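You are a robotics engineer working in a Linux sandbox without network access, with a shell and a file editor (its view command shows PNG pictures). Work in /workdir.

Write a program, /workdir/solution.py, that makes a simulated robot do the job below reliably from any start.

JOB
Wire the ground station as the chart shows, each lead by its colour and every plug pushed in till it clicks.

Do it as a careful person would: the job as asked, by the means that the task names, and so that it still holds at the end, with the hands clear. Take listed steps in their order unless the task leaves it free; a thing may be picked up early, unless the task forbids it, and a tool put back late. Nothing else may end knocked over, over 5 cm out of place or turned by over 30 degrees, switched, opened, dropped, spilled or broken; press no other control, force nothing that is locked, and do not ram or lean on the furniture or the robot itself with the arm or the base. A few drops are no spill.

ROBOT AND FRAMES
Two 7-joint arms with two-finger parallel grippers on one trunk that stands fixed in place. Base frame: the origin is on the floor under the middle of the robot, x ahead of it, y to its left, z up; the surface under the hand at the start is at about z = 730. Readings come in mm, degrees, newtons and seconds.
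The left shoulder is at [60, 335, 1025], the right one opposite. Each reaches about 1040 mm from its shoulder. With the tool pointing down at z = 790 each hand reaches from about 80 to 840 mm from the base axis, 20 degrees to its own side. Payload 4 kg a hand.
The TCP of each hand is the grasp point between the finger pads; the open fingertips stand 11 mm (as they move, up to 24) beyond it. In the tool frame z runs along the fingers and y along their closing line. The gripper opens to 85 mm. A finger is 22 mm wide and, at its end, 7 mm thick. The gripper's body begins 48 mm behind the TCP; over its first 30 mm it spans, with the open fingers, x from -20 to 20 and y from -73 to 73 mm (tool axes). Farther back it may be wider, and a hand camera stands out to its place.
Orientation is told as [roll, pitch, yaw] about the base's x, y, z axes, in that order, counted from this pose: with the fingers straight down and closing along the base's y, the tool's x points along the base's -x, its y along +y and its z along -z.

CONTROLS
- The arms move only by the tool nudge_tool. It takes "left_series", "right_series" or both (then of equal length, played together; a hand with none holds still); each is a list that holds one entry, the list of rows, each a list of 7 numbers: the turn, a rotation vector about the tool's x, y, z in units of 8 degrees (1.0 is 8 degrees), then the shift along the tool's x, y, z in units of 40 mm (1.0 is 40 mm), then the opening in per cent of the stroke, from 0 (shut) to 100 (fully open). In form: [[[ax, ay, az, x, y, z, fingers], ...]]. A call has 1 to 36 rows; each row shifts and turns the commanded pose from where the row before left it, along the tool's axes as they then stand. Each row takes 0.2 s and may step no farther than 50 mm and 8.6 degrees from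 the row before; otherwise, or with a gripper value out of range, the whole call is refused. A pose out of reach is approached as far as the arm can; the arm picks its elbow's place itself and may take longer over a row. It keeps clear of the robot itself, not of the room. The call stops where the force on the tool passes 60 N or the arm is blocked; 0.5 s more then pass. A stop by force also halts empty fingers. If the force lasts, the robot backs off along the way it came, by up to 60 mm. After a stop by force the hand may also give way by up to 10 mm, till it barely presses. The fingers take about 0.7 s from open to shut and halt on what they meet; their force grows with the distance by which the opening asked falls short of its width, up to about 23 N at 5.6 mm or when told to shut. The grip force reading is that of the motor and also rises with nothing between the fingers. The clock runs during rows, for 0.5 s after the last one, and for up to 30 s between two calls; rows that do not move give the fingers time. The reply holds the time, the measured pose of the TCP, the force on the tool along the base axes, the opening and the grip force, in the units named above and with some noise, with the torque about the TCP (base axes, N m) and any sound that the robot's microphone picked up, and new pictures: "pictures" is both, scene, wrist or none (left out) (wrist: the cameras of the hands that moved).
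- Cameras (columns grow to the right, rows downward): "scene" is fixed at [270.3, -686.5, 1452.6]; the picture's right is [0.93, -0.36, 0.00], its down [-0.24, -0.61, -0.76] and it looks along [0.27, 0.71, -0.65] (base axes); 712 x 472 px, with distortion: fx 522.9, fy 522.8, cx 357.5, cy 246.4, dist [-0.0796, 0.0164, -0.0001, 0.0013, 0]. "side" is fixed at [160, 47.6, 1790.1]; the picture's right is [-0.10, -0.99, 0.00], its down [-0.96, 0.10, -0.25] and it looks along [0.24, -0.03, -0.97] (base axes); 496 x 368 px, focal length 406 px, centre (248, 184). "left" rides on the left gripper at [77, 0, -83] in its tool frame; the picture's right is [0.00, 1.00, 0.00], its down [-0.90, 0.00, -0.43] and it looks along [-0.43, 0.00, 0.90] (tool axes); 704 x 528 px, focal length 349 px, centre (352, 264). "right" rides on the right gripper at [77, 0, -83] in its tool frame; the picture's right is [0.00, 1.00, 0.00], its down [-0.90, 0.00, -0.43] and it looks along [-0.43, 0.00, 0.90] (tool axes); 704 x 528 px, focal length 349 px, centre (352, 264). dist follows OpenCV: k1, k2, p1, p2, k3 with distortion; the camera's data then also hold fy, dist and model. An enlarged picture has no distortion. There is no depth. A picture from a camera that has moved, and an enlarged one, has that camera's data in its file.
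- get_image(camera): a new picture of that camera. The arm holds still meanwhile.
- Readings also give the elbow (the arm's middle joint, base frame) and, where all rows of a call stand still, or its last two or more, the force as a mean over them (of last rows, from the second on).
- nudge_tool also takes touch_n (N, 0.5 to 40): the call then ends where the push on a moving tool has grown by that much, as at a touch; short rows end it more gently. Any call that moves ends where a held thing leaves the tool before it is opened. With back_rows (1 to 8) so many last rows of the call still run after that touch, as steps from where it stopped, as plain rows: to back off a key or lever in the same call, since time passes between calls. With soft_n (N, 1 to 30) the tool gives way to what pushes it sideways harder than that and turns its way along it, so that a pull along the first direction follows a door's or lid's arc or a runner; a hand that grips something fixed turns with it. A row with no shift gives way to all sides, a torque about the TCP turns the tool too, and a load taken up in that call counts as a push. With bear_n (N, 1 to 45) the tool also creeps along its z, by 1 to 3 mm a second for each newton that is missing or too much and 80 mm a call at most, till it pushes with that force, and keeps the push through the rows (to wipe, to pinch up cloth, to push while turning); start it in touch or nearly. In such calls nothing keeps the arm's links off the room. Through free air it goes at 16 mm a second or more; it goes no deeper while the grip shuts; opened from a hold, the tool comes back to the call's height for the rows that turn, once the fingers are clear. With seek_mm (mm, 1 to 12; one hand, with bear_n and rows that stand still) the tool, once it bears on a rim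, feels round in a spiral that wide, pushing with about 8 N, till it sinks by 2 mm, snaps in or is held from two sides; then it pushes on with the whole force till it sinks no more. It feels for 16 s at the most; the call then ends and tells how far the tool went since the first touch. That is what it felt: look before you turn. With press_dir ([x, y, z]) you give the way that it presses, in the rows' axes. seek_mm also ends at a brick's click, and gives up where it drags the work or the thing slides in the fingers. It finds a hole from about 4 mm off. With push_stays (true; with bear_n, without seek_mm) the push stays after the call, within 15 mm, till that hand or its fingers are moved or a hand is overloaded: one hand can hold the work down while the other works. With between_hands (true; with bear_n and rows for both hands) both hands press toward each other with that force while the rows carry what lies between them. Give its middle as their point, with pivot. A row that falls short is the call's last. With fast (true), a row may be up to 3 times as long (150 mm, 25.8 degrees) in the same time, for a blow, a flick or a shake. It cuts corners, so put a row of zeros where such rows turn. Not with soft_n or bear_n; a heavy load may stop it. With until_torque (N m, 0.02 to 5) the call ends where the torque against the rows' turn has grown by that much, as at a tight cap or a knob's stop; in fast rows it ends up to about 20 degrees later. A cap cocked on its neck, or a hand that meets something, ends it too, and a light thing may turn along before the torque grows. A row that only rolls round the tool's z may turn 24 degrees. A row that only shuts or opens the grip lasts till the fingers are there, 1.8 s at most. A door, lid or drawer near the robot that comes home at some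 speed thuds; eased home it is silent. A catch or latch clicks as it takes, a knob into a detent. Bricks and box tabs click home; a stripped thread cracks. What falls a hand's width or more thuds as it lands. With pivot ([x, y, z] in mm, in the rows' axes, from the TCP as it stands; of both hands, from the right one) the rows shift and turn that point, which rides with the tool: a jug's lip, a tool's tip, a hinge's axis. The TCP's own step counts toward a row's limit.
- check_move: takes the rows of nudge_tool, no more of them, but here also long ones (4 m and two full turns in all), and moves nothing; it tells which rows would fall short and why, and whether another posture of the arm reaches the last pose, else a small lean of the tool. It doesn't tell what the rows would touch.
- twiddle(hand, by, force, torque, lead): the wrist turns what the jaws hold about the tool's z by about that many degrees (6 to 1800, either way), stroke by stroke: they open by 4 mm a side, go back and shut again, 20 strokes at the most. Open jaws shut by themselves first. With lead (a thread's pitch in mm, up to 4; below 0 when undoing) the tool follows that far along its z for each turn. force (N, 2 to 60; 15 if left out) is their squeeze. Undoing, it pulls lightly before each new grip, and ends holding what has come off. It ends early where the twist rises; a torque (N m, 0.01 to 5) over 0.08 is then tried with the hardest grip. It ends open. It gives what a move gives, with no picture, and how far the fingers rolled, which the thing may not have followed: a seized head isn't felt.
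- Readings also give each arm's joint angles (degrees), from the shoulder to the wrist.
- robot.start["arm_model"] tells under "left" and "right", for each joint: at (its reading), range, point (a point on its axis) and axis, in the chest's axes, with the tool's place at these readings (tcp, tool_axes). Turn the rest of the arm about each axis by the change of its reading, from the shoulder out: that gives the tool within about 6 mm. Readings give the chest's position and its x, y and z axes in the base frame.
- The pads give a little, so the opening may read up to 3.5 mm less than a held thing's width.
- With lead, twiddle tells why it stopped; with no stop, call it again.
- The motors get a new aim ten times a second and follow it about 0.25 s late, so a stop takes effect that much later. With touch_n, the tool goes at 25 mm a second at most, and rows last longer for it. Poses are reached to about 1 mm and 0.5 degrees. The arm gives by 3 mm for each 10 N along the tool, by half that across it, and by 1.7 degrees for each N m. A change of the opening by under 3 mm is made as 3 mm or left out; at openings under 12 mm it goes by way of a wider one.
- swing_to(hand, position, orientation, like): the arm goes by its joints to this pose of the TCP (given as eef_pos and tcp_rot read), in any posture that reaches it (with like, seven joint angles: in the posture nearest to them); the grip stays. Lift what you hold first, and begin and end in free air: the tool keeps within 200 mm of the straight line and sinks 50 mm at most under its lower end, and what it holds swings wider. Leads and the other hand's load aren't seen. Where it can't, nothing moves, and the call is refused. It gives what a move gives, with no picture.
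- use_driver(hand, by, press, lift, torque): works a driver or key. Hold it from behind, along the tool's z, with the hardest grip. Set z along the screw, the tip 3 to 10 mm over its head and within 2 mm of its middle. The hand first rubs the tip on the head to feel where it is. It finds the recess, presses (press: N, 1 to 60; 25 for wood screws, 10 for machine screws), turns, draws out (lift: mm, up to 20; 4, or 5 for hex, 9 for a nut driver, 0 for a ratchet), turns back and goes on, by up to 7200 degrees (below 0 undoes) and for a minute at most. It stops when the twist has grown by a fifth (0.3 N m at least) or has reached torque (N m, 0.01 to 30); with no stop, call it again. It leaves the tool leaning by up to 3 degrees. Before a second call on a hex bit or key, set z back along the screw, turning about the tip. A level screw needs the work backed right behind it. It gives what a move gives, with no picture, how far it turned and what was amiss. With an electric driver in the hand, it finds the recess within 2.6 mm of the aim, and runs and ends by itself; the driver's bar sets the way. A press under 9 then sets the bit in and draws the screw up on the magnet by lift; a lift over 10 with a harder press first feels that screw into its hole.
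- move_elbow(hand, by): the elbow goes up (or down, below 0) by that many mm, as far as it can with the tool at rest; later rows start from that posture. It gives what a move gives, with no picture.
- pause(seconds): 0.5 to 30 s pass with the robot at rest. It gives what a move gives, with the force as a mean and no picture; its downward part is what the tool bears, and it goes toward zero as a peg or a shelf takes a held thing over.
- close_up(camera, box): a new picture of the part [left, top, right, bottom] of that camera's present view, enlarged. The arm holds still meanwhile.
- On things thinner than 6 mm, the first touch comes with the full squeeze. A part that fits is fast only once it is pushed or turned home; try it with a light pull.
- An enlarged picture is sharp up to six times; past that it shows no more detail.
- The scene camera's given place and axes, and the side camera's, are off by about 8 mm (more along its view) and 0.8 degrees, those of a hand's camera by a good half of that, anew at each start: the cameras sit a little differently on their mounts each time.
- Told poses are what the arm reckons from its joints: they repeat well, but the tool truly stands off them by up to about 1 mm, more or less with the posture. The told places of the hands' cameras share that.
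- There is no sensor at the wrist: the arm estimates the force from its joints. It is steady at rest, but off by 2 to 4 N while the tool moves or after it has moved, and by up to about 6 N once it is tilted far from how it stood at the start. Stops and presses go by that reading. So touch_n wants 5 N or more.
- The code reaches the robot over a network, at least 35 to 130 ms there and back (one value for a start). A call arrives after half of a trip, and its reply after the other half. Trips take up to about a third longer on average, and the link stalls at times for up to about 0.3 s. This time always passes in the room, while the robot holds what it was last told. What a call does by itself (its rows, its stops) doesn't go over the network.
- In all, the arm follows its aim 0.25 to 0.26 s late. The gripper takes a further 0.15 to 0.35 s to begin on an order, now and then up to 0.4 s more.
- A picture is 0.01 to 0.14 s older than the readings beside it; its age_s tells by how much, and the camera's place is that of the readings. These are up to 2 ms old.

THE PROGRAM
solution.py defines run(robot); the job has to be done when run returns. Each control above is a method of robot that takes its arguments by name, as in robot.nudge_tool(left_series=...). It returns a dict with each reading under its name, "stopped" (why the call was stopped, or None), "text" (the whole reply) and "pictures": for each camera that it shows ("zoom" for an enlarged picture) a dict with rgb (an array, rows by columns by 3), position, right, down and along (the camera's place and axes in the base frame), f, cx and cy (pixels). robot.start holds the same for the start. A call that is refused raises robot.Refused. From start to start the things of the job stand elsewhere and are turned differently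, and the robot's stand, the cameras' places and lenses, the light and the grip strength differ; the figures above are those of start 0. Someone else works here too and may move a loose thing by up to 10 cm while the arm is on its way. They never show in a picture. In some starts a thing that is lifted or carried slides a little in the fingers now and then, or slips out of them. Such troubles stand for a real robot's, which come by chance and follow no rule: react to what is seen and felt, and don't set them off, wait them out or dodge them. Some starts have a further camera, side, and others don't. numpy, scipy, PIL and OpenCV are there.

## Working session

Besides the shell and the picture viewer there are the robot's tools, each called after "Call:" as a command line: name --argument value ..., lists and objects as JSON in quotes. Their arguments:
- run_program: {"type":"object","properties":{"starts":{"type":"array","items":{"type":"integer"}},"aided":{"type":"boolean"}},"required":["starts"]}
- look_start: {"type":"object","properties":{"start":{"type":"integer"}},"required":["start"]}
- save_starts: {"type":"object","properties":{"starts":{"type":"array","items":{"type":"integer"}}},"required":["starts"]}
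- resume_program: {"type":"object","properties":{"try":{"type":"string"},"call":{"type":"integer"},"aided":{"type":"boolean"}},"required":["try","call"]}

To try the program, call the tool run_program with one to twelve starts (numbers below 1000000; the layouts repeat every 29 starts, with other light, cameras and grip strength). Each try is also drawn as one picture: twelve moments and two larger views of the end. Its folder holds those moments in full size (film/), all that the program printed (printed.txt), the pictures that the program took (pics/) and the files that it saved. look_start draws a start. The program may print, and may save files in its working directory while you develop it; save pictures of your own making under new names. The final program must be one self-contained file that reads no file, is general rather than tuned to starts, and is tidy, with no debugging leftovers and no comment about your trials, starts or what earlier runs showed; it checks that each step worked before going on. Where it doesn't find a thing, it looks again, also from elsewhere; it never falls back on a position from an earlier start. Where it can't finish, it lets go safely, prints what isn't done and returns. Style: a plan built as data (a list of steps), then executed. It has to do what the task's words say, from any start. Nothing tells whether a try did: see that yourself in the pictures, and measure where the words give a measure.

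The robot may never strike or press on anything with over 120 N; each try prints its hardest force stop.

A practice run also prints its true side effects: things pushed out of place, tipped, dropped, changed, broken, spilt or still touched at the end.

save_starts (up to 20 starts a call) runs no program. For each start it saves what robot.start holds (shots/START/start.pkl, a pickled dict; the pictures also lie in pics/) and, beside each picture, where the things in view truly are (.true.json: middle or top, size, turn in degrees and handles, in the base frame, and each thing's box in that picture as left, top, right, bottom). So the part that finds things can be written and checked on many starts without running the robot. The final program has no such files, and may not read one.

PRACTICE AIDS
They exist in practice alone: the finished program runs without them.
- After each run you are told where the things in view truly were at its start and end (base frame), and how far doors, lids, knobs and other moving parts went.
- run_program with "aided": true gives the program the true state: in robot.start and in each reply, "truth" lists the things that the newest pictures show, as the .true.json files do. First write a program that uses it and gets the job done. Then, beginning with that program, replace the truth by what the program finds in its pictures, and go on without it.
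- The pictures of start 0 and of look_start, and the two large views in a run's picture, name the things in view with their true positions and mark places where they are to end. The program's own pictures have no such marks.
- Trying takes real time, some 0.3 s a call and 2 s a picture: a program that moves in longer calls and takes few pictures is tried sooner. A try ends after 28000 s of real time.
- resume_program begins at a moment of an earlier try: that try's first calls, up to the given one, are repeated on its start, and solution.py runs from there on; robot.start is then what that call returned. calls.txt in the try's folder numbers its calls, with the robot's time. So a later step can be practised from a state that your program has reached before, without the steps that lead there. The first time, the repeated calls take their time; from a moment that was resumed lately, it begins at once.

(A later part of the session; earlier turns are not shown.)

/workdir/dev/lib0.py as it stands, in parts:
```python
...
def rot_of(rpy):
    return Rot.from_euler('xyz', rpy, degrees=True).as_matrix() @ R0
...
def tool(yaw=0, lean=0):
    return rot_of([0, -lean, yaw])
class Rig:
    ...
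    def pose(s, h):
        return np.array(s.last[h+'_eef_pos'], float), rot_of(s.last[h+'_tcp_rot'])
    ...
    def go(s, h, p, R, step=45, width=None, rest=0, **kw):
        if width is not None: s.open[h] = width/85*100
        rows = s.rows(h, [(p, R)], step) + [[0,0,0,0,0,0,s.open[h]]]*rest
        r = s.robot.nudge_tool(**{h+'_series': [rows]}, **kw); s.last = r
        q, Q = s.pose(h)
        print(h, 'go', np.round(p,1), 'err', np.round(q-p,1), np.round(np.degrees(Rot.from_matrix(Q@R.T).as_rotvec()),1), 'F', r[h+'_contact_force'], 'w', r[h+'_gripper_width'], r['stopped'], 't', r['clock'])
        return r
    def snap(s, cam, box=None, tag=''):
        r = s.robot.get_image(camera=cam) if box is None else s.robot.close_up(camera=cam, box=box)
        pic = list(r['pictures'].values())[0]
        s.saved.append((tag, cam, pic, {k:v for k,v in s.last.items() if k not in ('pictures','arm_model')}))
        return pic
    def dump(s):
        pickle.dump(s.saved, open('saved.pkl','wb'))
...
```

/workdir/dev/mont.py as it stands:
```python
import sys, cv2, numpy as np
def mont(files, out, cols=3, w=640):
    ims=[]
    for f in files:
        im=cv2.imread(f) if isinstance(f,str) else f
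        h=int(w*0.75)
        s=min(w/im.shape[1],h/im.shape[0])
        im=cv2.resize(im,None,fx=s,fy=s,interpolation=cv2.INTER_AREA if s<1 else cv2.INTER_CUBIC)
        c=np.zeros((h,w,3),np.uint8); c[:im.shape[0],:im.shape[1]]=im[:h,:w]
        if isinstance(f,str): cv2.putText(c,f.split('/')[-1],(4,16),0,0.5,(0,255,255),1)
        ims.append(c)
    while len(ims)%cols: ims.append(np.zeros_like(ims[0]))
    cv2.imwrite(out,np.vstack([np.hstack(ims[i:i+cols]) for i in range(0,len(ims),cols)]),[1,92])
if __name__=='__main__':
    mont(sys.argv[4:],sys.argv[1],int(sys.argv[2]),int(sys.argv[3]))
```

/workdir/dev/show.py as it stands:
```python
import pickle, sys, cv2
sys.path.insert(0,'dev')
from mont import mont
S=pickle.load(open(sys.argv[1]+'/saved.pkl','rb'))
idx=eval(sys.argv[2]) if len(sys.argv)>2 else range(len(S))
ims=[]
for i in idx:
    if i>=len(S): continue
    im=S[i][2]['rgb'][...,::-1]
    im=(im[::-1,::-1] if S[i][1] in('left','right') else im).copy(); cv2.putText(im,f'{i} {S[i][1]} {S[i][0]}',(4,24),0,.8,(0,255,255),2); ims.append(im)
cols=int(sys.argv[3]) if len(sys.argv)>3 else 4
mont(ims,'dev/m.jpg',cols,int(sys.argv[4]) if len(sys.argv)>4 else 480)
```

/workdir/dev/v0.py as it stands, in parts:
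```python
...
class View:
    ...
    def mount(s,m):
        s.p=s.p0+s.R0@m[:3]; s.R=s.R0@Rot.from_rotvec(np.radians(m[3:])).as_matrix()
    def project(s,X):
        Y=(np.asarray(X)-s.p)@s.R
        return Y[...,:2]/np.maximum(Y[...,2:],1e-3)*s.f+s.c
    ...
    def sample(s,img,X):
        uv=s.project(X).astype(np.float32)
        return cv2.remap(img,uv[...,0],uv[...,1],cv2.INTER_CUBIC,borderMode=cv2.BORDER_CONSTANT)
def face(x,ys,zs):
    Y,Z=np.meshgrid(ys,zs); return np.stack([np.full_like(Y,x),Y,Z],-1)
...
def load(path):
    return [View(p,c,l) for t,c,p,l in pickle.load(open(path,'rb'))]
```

Call:
resume_program --try "005_start0" --call 24

```text
start 0: the program ran to its end; ended at 52 s after 28 calls; force stops 0; side effects: none; picture: runs/006_start0/film.png
truly, at the start (base frame, mm): yellow lead middle [346.0, 42.0, 733.0]; yellow plug middle [437.0, 58.0, 736.0], turned -111.0 degrees; yellow plug middle [403.0, -30.0, 736.0], turned -111.0 degrees; red lead middle [343.0, -30.0, 734.0]; red plug middle [421.0, 17.0, 736.0], turned -90.0 degrees; red plug middle [419.0, -78.0, 736.0], turned -91.0 degrees; blue lead middle [336.0, -245.0, 733.0]; blue plug middle [392.0, -169.0, 736.0], turned -70.0 degrees; blue plug middle [428.0, -267.0, 736.0], turned -70.0 degrees; white lead middle [323.0, 89.0, 733.0]; white plug middle [457.0, 404.0, 736.0], turned -90.0 degrees; white plug middle [454.0, -226.0, 736.0], turned -92.0 degrees; wiring chart middle [810.0, 24.0, 863.0], turned -88.0 degrees
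truly, at the end (base frame, mm): yellow lead middle [410.0, 122.0, 746.0]; yellow plug middle [508.0, 190.0, 770.0], turned -89.0 degrees; yellow plug middle [402.0, -9.0, 736.0], turned -168.0 degrees; red lead middle [347.0, -18.0, 734.0]; red plug middle [427.0, 30.0, 738.0], turned -93.0 degrees; red plug middle [419.0, -78.0, 736.0], turned -96.0 degrees; blue lead middle [336.0, -245.0, 733.0]; blue plug middle [392.0, -169.0, 736.0], turned -70.0 degrees; blue plug middle [428.0, -267.0, 736.0], turned -70.0 degrees; white lead middle [323.0, 89.0, 733.0]; white plug middle [457.0, 404.0, 736.0], turned -90.0 degrees; white plug middle [454.0, -226.0, 736.0], turned -92.0 degrees; wiring chart middle [810.0, 24.0, 863.0], turned -88.0 degrees
[2, 0, 0] 19.4 [] [496.6, 189.7, 791.4] [0.3, -19.9, 0.1] [-3.7, 3.0, -3.3] 12.8 []
[2, 0, 0] 20.9 [] [496.7, 189.7, 791.5] [0.3, -19.8, 0.0] [-7.3, 3.2, -1.9] 12.8 []
[2, 0, 0] 22.5 [] [496.7, 189.6, 791.5] [0.3, -19.7, 0.1] [-8.8, 3.9, -1.2] 12.8 []
[2, 0, 0] 24.0 [] [497.5, 189.9, 791.6] [0.3, -19.6, 0.0] [-11.8, 3.3, -0.1] 12.8 []
[2, 0, 0] 25.6 [] [498.0, 189.8, 791.6] [0.4, -19.5, 0.0] [-14.0, 3.5, 0.6] 12.8 []
[-2, 0, 0] 27.1 [] [498.0, 189.8, 791.5] [0.4, -19.6, 0.1] [-10.4, 3.8, -0.7] 12.8 []
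[-2, 0, 0] 28.7 [] [498.0, 189.8, 791.5] [0.3, -19.8, 0.1] [-6.9, 3.4, -2.2] 12.8 []
[0, 0, 0] 30.9 [] [497.9, 189.8, 791.5] [0.3, -19.7, 0.2] [-0.8, 1.7, -0.6] 25.2 []
[-10, 0, 30] 31.8 [] [491.5, 189.6, 823.4] [0.1, -20.3, -0.2] [0.0, 1.4, -1.3] 25.2 []
[0, 0, 0] 32.6 [] [491.5, 189.2, 823.1] [0.1, -20.2, -0.3] [0.1, 1.4, -1.3] 25.2 []
[0, 0, 0] 33.4 [] [491.4, 189.2, 823.0] [0.1, -20.2, -0.3] [0.2, 1.3, -1.2] 25.2 []
[0, 0, 0] 34.1 [] [491.5, 189.2, 823.1] [0.1, -20.2, -0.3] [0.1, 1.4, -1.3] 25.2 []
[0, 1, 0] 34.9 [] [491.8, 190.1, 823.1] [0.1, -20.2, -0.3] [-0.1, 0.8, -1.2] 25.2 []
[0, 1, 0] 35.6 [] [492.2, 191.2, 823.0] [0.1, -20.2, -0.3] [-0.2, 0.3, -1.0] 25.2 []
[0, 1, 0] 36.3 [] [491.9, 192.5, 823.2] [0.1, -20.2, -0.3] [0.1, 0.0, -0.7] 25.2 []
[0, 0, 10] 37.1 [] [491.7, 191.8, 833.4] [0.1, -20.2, -0.3] [0.5, 1.2, -2.0] 25.2 []
[0, 0, 10] 37.8 [] [491.9, 192.1, 843.3] [0.1, -20.2, -0.3] [0.4, 1.7, -2.3] 25.2 []
[0, 0, 10] 38.6 [] [491.3, 191.8, 853.6] [0.0, -20.2, -0.3] [0.6, 1.3, -2.3] 25.2 []
left go [400 250 950] err [-0.1 -0.2 -0.7] [-0.1 -0.2  0.1] F [0.5, 0.2, -0.4] w 25.2 None t 40.2
right go [ 440 -100  950] err [0.2 0.9 0.3] [ 0.1 -0.1 -0.2] F [-0.3, 0.2, 1.9] w 13.2 None t 43.0
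right go [ 440 -290  850] err [-0.4 -0.9 -0.2] [ 0.2 -0.   0. ] F [-1.5, 0.0, 1.4] w 13.2 None t 44.5
right go [ 440 -290  793] err [ 0.1  0.7 -0.3] [-0.2  0.1 -0. ] F [0.6, -0.8, 1.5] w 13.2 None t 45.5
right go [ 510 -290  793] err [-37.6   0.2   0.5] [-0.1 -0.1 -0. ] F [0.4, -1.2, 0.3] w 13.2 stopped in row 10 (right hand): the force on the tool changed by as much as was asked; the commanded pose now lies on the row's line, as far along as the tool got t 48.1
left go [440   0 960] err [-0.8  3.5  0.3] [0.2 0.7 1.1] F [-0.3, 2.8, 0.8] w 25.2 None t 51.6
```

```bash
cd /workdir; python3 dev/show.py runs/006_start0 "[0,1,2,3]" 2 704
```

```text
(no output)
```

View /workdir/dev/m.jpg

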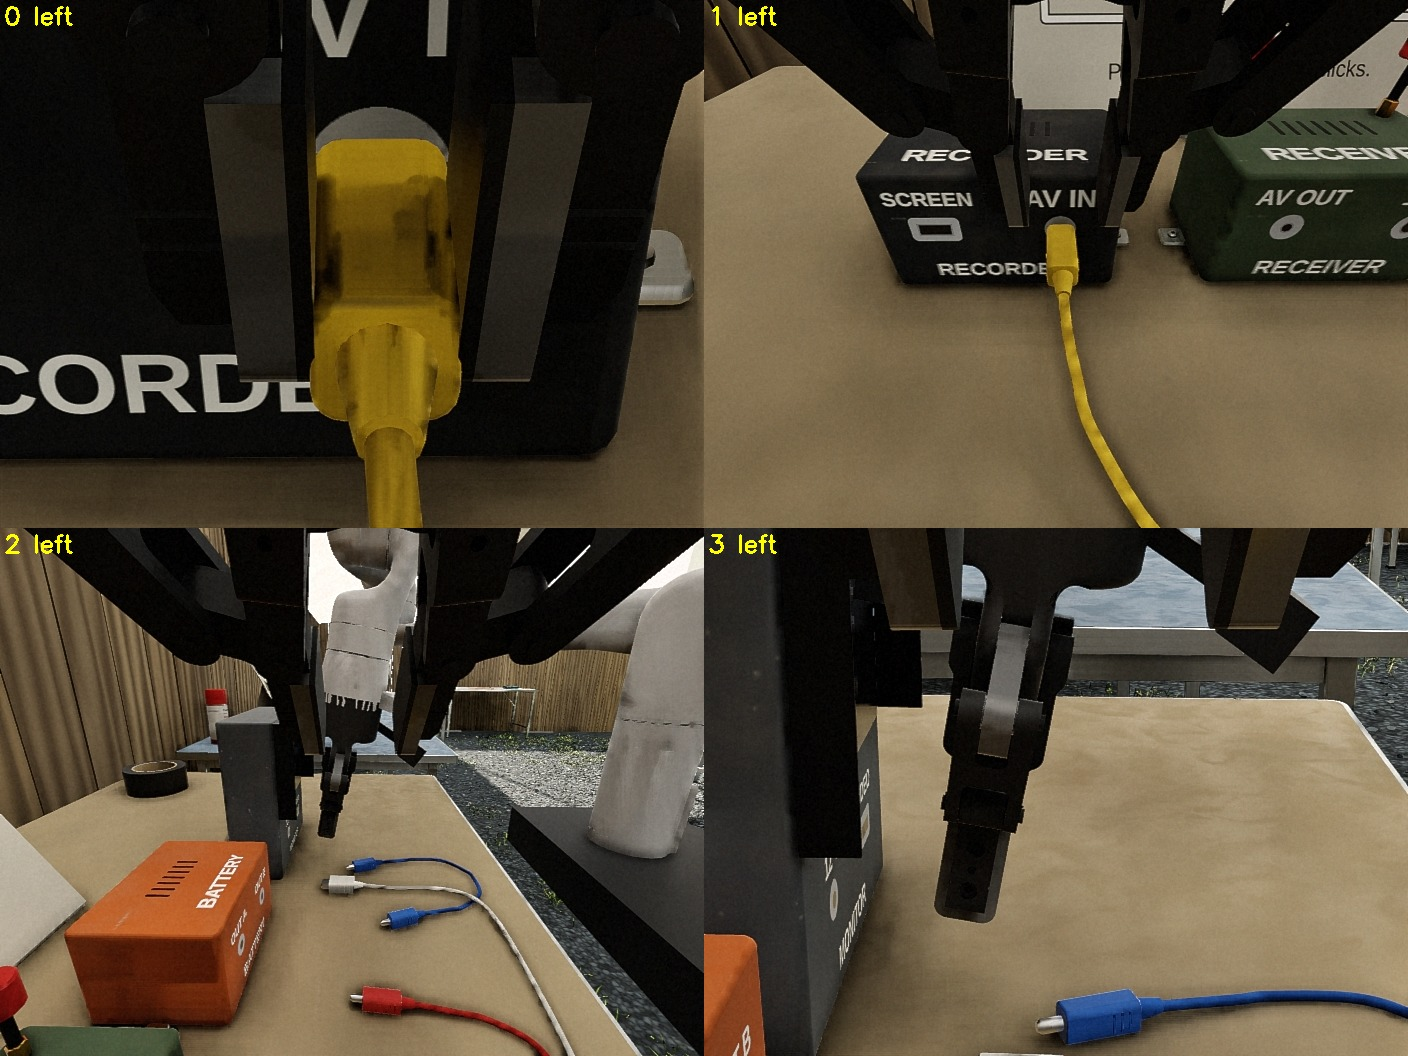

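```bash
cd /workdir; cat > dev/e5.py <<'EOF'
def brief(r,h,tag=''):
    t=[l for l in r['text'].split('\n') if not any(l.startswith(k) for k in ('left_','right_','chest','clock','left j','right j'))]
    print(tag,r['clock'],[x[:300] for x in t], r[h+'_eef_pos'], r[h+'_tcp_rot'], r[h+'_contact_force'], r[h+'_gripper_width'], [k for k in r if not k.startswith(('left','right','chest','stopped','text','clock','pictures'))])
def run(robot):
    g = Rig(robot); h='left'; g.open[h]=0
    p,R=g.pose(h); d=[float(v) for v in R.T@[1,0,0]]
    def step(v,n=1,rest=0,h='left',**kw):
        R=g.pose(h)[1]
        rows=[[0,0,0]+[float(x) for x in R.T@np.array(v)/40/n]+[g.open[h]]]*n+[[0]*6+[g.open[h]]]*rest
        g.last=robot.nudge_tool(**{h+'_series':[rows]},**kw); brief(g.last,h,str(v)+str(kw.get('bear_n',''))); return g.last
    for f in (16,20,24,28,32):
        r=step([0,0,0],6,bear_n=f,press_dir=d)
        if 'click' in r['text']: break
    g.snap(h,[264,264,440,396])
    step([-3,0,0],2,3); step([-3,0,0],2,3)
    g.open[h]=30; step([0,0,0],1,3)
    step([-10,0,30],2); g.snap(h)
    g.go('left',[400,250,950],tool(0,0))
    for yaw in (90,-90,170):
        rv=Rot.from_matrix(g.pose('left')[1].T@tool(yaw,20)).as_rotvec(degrees=True)/8
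        r=robot.check_move(left_series=[[[float(x) for x in rv]+[0,0,3.5,30]]]); print(yaw,{k:v for k,v in r.items() if k!='text'} if yaw==90 else '',r['text'])
    g.go('right',[440,-100,950],tool(0,10),width=13)
    g.go('right',[450,-290,850],tool(0,15))
    for lean in (22,26):
        g.go('right',[465,-290,791],tool(0,lean))
        r=g.go('right',[510,-290,791],tool(0,lean),step=4,touch_n=6)
    g.go('right',[450,-290,850],tool(0,15))
    g.go('right',[440,-100,950],tool(80,0),width=26)
    g.go('left',[470,200,960],tool(-90,50),width=85); g.snap('left')
    g.dump()
EOF
cat dev/lib0.py dev/e5.py > solution.py
```

```text
(no output)
```

Call:
resume_program --try "005_start0" --call 24

```text
start 0: the program ran to its end; ended at 54 s after 25 calls; force stops 0; side effects: none; picture: runs/007_start0/film.png
truly, at the start (base frame, mm): yellow lead middle [346.0, 42.0, 733.0]; yellow plug middle [437.0, 58.0, 736.0], turned -111.0 degrees; yellow plug middle [403.0, -30.0, 736.0], turned -111.0 degrees; red lead middle [343.0, -30.0, 734.0]; red plug middle [421.0, 17.0, 736.0], turned -90.0 degrees; red plug middle [419.0, -78.0, 736.0], turned -91.0 degrees; blue lead middle [336.0, -245.0, 733.0]; blue plug middle [392.0, -169.0, 736.0], turned -70.0 degrees; blue plug middle [428.0, -267.0, 736.0], turned -70.0 degrees; white lead middle [323.0, 89.0, 733.0]; white plug middle [457.0, 404.0, 736.0], turned -90.0 degrees; white plug middle [454.0, -226.0, 736.0], turned -92.0 degrees; wiring chart middle [810.0, 24.0, 863.0], turned -88.0 degrees
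truly, at the end (base frame, mm): yellow lead middle [413.0, 124.0, 746.0]; yellow plug middle [513.0, 190.0, 770.0], turned -90.0 degrees; yellow plug middle [402.0, -8.0, 736.0], turned -169.0 degrees; red lead middle [347.0, -17.0, 734.0]; red plug middle [428.0, 31.0, 738.0], turned -93.0 degrees; red plug middle [419.0, -77.0, 736.0], turned -97.0 degrees; blue lead middle [336.0, -245.0, 733.0]; blue plug middle [392.0, -169.0, 736.0], turned -70.0 degrees; blue plug middle [428.0, -267.0, 736.0], turned -70.0 degrees; white lead middle [323.0, 89.0, 733.0]; white plug middle [457.0, 404.0, 736.0], turned -90.0 degrees; white plug middle [454.0, -226.0, 736.0], turned -92.0 degrees; wiring chart middle [810.0, 24.0, 863.0], turned -88.0 degrees
[0, 0, 0]16 19.6 [] [498.8, 189.8, 791.6] [0.4, -19.4, -0.1] [-16.1, 3.2, 1.4] 12.8 []
[0, 0, 0]20 21.3 ['heard: snap'] [502.8, 189.9, 791.6] [0.5, -19.3, -0.1] [-20.6, 3.5, 2.5] 12.8 ['heard']
[0, 0, 0]24 23.1 [] [502.9, 189.9, 791.4] [0.5, -19.1, -0.2] [-23.5, 3.6, 3.7] 13.2 []
[0, 0, 0]28 24.8 [] [503.4, 189.9, 790.9] [0.6, -18.6, -0.2] [-28.3, 3.7, 5.5] 13.2 []
[0, 0, 0]32 26.6 [] [507.6, 189.7, 790.1] [0.6, -18.4, -0.3] [-27.3, 3.0, 3.5] 12.8 []
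[-3, 0, 0] 28.2 [] [507.5, 189.7, 790.0] [0.6, -18.6, -0.2] [-24.4, 3.7, 4.3] 12.8 []
[-3, 0, 0] 29.7 [] [507.4, 189.7, 789.9] [0.4, -18.8, -0.1] [-18.2, 2.8, 0.2] 12.8 []
[0, 0, 0] 31.9 [] [507.4, 189.7, 790.0] [0.4, -18.8, -0.1] [-1.1, 0.7, -0.6] 25.2 []
[-10, 0, 30] 32.8 [] [507.4, 189.3, 822.5] [0.1, -20.1, -0.1] [1.4, 0.8, -0.3] 25.2 []
left go [400 250 950] err [-0.4  0.   0. ] [-0.3 -0.6 -0.1] F [0.5, 0.0, -0.3] w 25.2 None t 34.4
90 {'stopped': None, 'every row is in reach': '', 'pictures': {}} every row is in reach
-90  left hand would fall short: row 1 (row 1: joint 6, 7 at its end (1 is at the shoulder); short by 12.0 mm and 8.0 degrees; another posture of the arm reaches the last pose)
170  every row is in reach
right go [ 440 -100  950] err [-0.5  0.1  0.7] [-0.   0.  -0.1] F [0.7, -0.1, -0.6] w 13.2 None t 37.2
right go [ 450 -290  850] err [-0.5 -1.  -1.3] [ 0.1 -0.1  0.2] F [-0.4, 0.9, 1.2] w 13.2 None t 38.8
right go [ 465 -290  791] err [0.9 0.9 1. ] [-0.2  0.4 -0.3] F [-0.2, -0.1, 2.1] w 13.2 None t 39.9
right go [ 510 -290  791] err [-12.7  -0.4   0.8] [ 0.1 -0.5 -0.3] F [-2.3, -1.4, 0.9] w 13.2 stopped in row 11 (right hand): the force on the tool changed by as much as was asked; the commanded pose now lies on the row's line, as far along as the tool got t 42.5
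right go [ 465 -290  791] err [0.6 0.3 0.2] [ 0.  -0.   0.5] F [0.5, -0.5, 1.5] w 13.2 None t 43.3
right go [ 510 -290  791] err [-5.4  0.1  0.3] [-0.1  0.2  0.1] F [-0.8, -0.4, -0.7] w 13.2 stopped in row 12 (right hand): the force on the tool changed by as much as was asked; the commanded pose now lies on the row's line, as far along as the tool got t 46.4
right go [ 450 -290  850] err [0.2 0.4 1. ] [ 0.1 -0.3  0. ] F [1.5, -0.2, 0.0] w 13.2 None t 47.4
right go [ 440 -100  950] err [ 1.2  0.7 -1.1] [-0.1  0.3 -0.1] F [0.6, -1.0, 1.0] w 26.4 None t 50.2
left go [470 200 960] err [-9.6  6.9 -0.9] [ 5.3  5.6 12.2] F [-0.1, 3.3, -0.3] w 85.2 None t 53.7
```

```bash
cd /workdir; cat > dev/t6.py <<'EOF'
import sys; sys.path.insert(0,'dev')
from v0 import *
def grid(im,a0,b0,res,sa,sb,step):
    im=np.clip(255*(im/255.)**0.6,0,255).astype(np.uint8).copy()
    for i in range(0,im.shape[1],int(step/res)): cv2.line(im,(i,0),(i,8),(0,255,255)); cv2.putText(im,str(int(a0+sa*i*res)),(i+1,18),0,.35,(0,255,255))
    for j in range(0,im.shape[0],int(step/res)):
        cv2.putText(im,str(int(b0+sb*j*res)),(1,j+4),0,.35,(0,255,255))
        for i in range(0,im.shape[1],int(step/res)): cv2.circle(im,(i,j),1,(0,255,255),-1)
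    return im
V=load('runs/004_start26/saved.pkl'); m=np.array([5.5,-2.1,-0.8,-0.4,-0.3,-0.1,-3.8,-2.3,3.1,-0.6,0.,0.5])
for v in V: v.mount(m[:6] if v.hand=='left' else m[6:])
res=.5
ys=350-np.arange(-60,700,res); zs=np.arange(930,720,-res)
a=V[2].sample(V[2].rgb,face(474.4,ys,zs)); b=V[3].sample(V[3].rgb,face(474.4,ys,zs)); a[:,800:]=b[:,800:]
A=grid(a,-60,200,res,1,-1,20)
Y,X=np.meshgrid(ys,np.arange(594.4,454,-res))
P=np.stack([X,Y,np.full_like(X,803)],-1); a=V[0].sample(V[0].rgb,P); P[...,2]=812; b=V[1].sample(V[1].rgb,P); a[:,720:]=b[:,720:]
B=grid(a,-60,120,res,1,-1,20)
v=load('runs/007_start0/saved.pkl')[-1]; v.mount(np.array([2.2,2.3,0.4,-0.5,-0.3,0.2])); l=v.last
R=rot_of(l['right_tcp_rot']); p=np.array(l['right_eef_pos']); res=.4
Y,Z=np.meshgrid(np.arange(-100,100,res),np.arange(-140,36,res))
C=grid(v.sample(v.rgb,p+Y[...,None]*R[:,1]+Z[...,None]*R[:,2]),-100,-140,res,1,1,20)
C=np.pad(C,((0,0),(0,A.shape[1]-C.shape[1]),(0,0)))
cv2.imwrite('dev/m.jpg',np.vstack([A,B,C])[...,::-1],[1,92])
EOF
python3 dev/t6.py
```

```text
(no output)
```

View /workdir/dev/m.jpg

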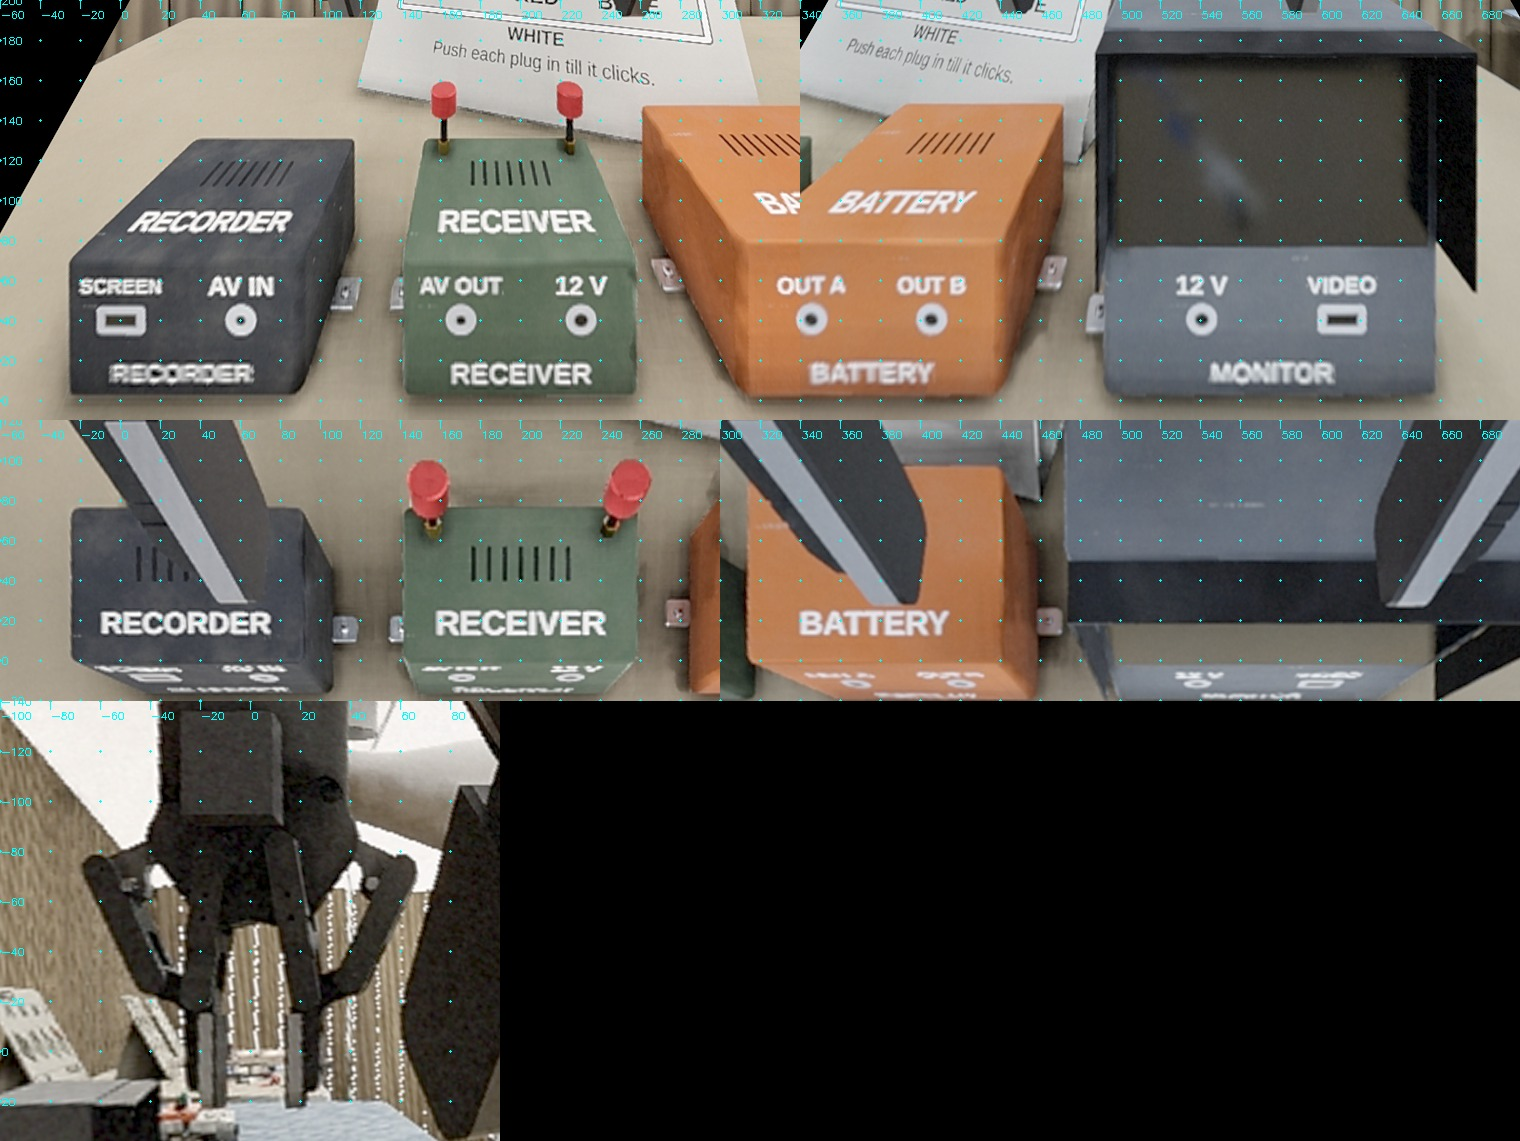

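```bash
cd /workdir; cat > dev/t7.py <<'EOF'
import sys,json; sys.path.insert(0,'dev')
from v0 import *
np.set_printoptions(precision=2,suppress=True,linewidth=150)
D={k:[] for k in ('yellow','red','blue','white','table')}; tabs=[]
for s in range(29):
    d=pickle.load(open(f'shots/{s}/start.pkl','rb'))
    for c in ('left','right'):
        v=View(d['pictures'][c],c,None); rgb=cv2.GaussianBlur(v.rgb.astype(np.float32),(0,0),1)+6
        px=rgb[:300].reshape(-1,3); a=np.log(px[:,0]/px[:,1]); b=np.log(px[:,2]/px[:,1])
        ok=(a>0)&(a<.35)&(b<-.03)&(b>-.65)&(px[:,1]>45)
        tab=np.median(px[ok],0); tabs.append(tab)
        L=np.log(rgb/tab); F=np.stack([L[...,0]-L[...,1],L[...,2]-L[...,1],L[...,1]],-1)
        D['table']+=list(F[:300].reshape(-1,3)[ok][::500])
        for t in json.load(open(f'shots/{s}/pics/000_{c}.true.json'))['things']:
            if 'plug' in t['name']:
                u,w=v.project(np.array(t['centre'])).astype(int)
                if not(20<u<684 and 20<w<300): continue
                k=t['name'].split()[0]; P=F[w-14:w+15,u-14:u+15]
                sc={'yellow':-P[...,1]+P[...,2],'red':P[...,0],'blue':P[...,1]-P[...,0],'white':P[...,1]+P[...,2]}[k]
                i=np.unravel_index(cv2.blur(sc,(7,7)).argmax(),sc.shape); D[k].append(P[i])
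for k,v in D.items(): print(k,len(v),'R/G,B/G,G: min',np.min(v,0),'p5',np.percentile(v,5,0),'med',np.median(v,0),'p95',np.percentile(v,95,0),'max',np.max(v,0))
tabs=np.array(tabs); print(tabs.min(0),tabs.max(0),np.percentile(np.log(tabs[:,0]/tabs[:,1]),[0,50,100]),np.percentile(np.log(tabs[:,2]/tabs[:,1]),[0,50,100]))
EOF
python3 dev/t7.py
```

```text
yellow 104 R/G,B/G,G: min [-0.1  -1.2  -0.04] p5 [ 0.   -1.09  0.09] med [ 0.03 -0.92  0.28] p95 [ 0.07 -0.75  0.39] max [ 0.09 -0.69  0.51]
red 112 R/G,B/G,G: min [ 0.99  0.01 -2.28] p5 [ 1.11  0.03 -1.82] med [ 1.33  0.14 -1.29] p95 [ 1.56  0.18 -0.97] max [ 1.66  0.22 -0.89]
blue 86 R/G,B/G,G: min [-1.07  0.68 -1.05] p5 [-0.99  0.74 -0.85] med [-0.85  0.85 -0.51] p95 [-0.73  1.   -0.3 ] max [-0.55  1.03 -0.26]
white 62 R/G,B/G,G: min [-0.13  0.14  0.31] p5 [-0.13  0.15  0.33] med [-0.1   0.2   0.42] p95 [-0.08  0.23  0.6 ] max [-0.07  0.27  0.68]
table 18096 R/G,B/G,G: min [-0.17 -0.54 -1.44] p5 [-0.02 -0.04 -0.48] med [-0. -0. -0.] p95 [0.04 0.03 0.11] max [0.31 0.26 0.67]
[95.39 86.8  64.93] [212.43 190.95 155.86] [0.01 0.11 0.21] [-0.31 -0.21 -0.07]
```

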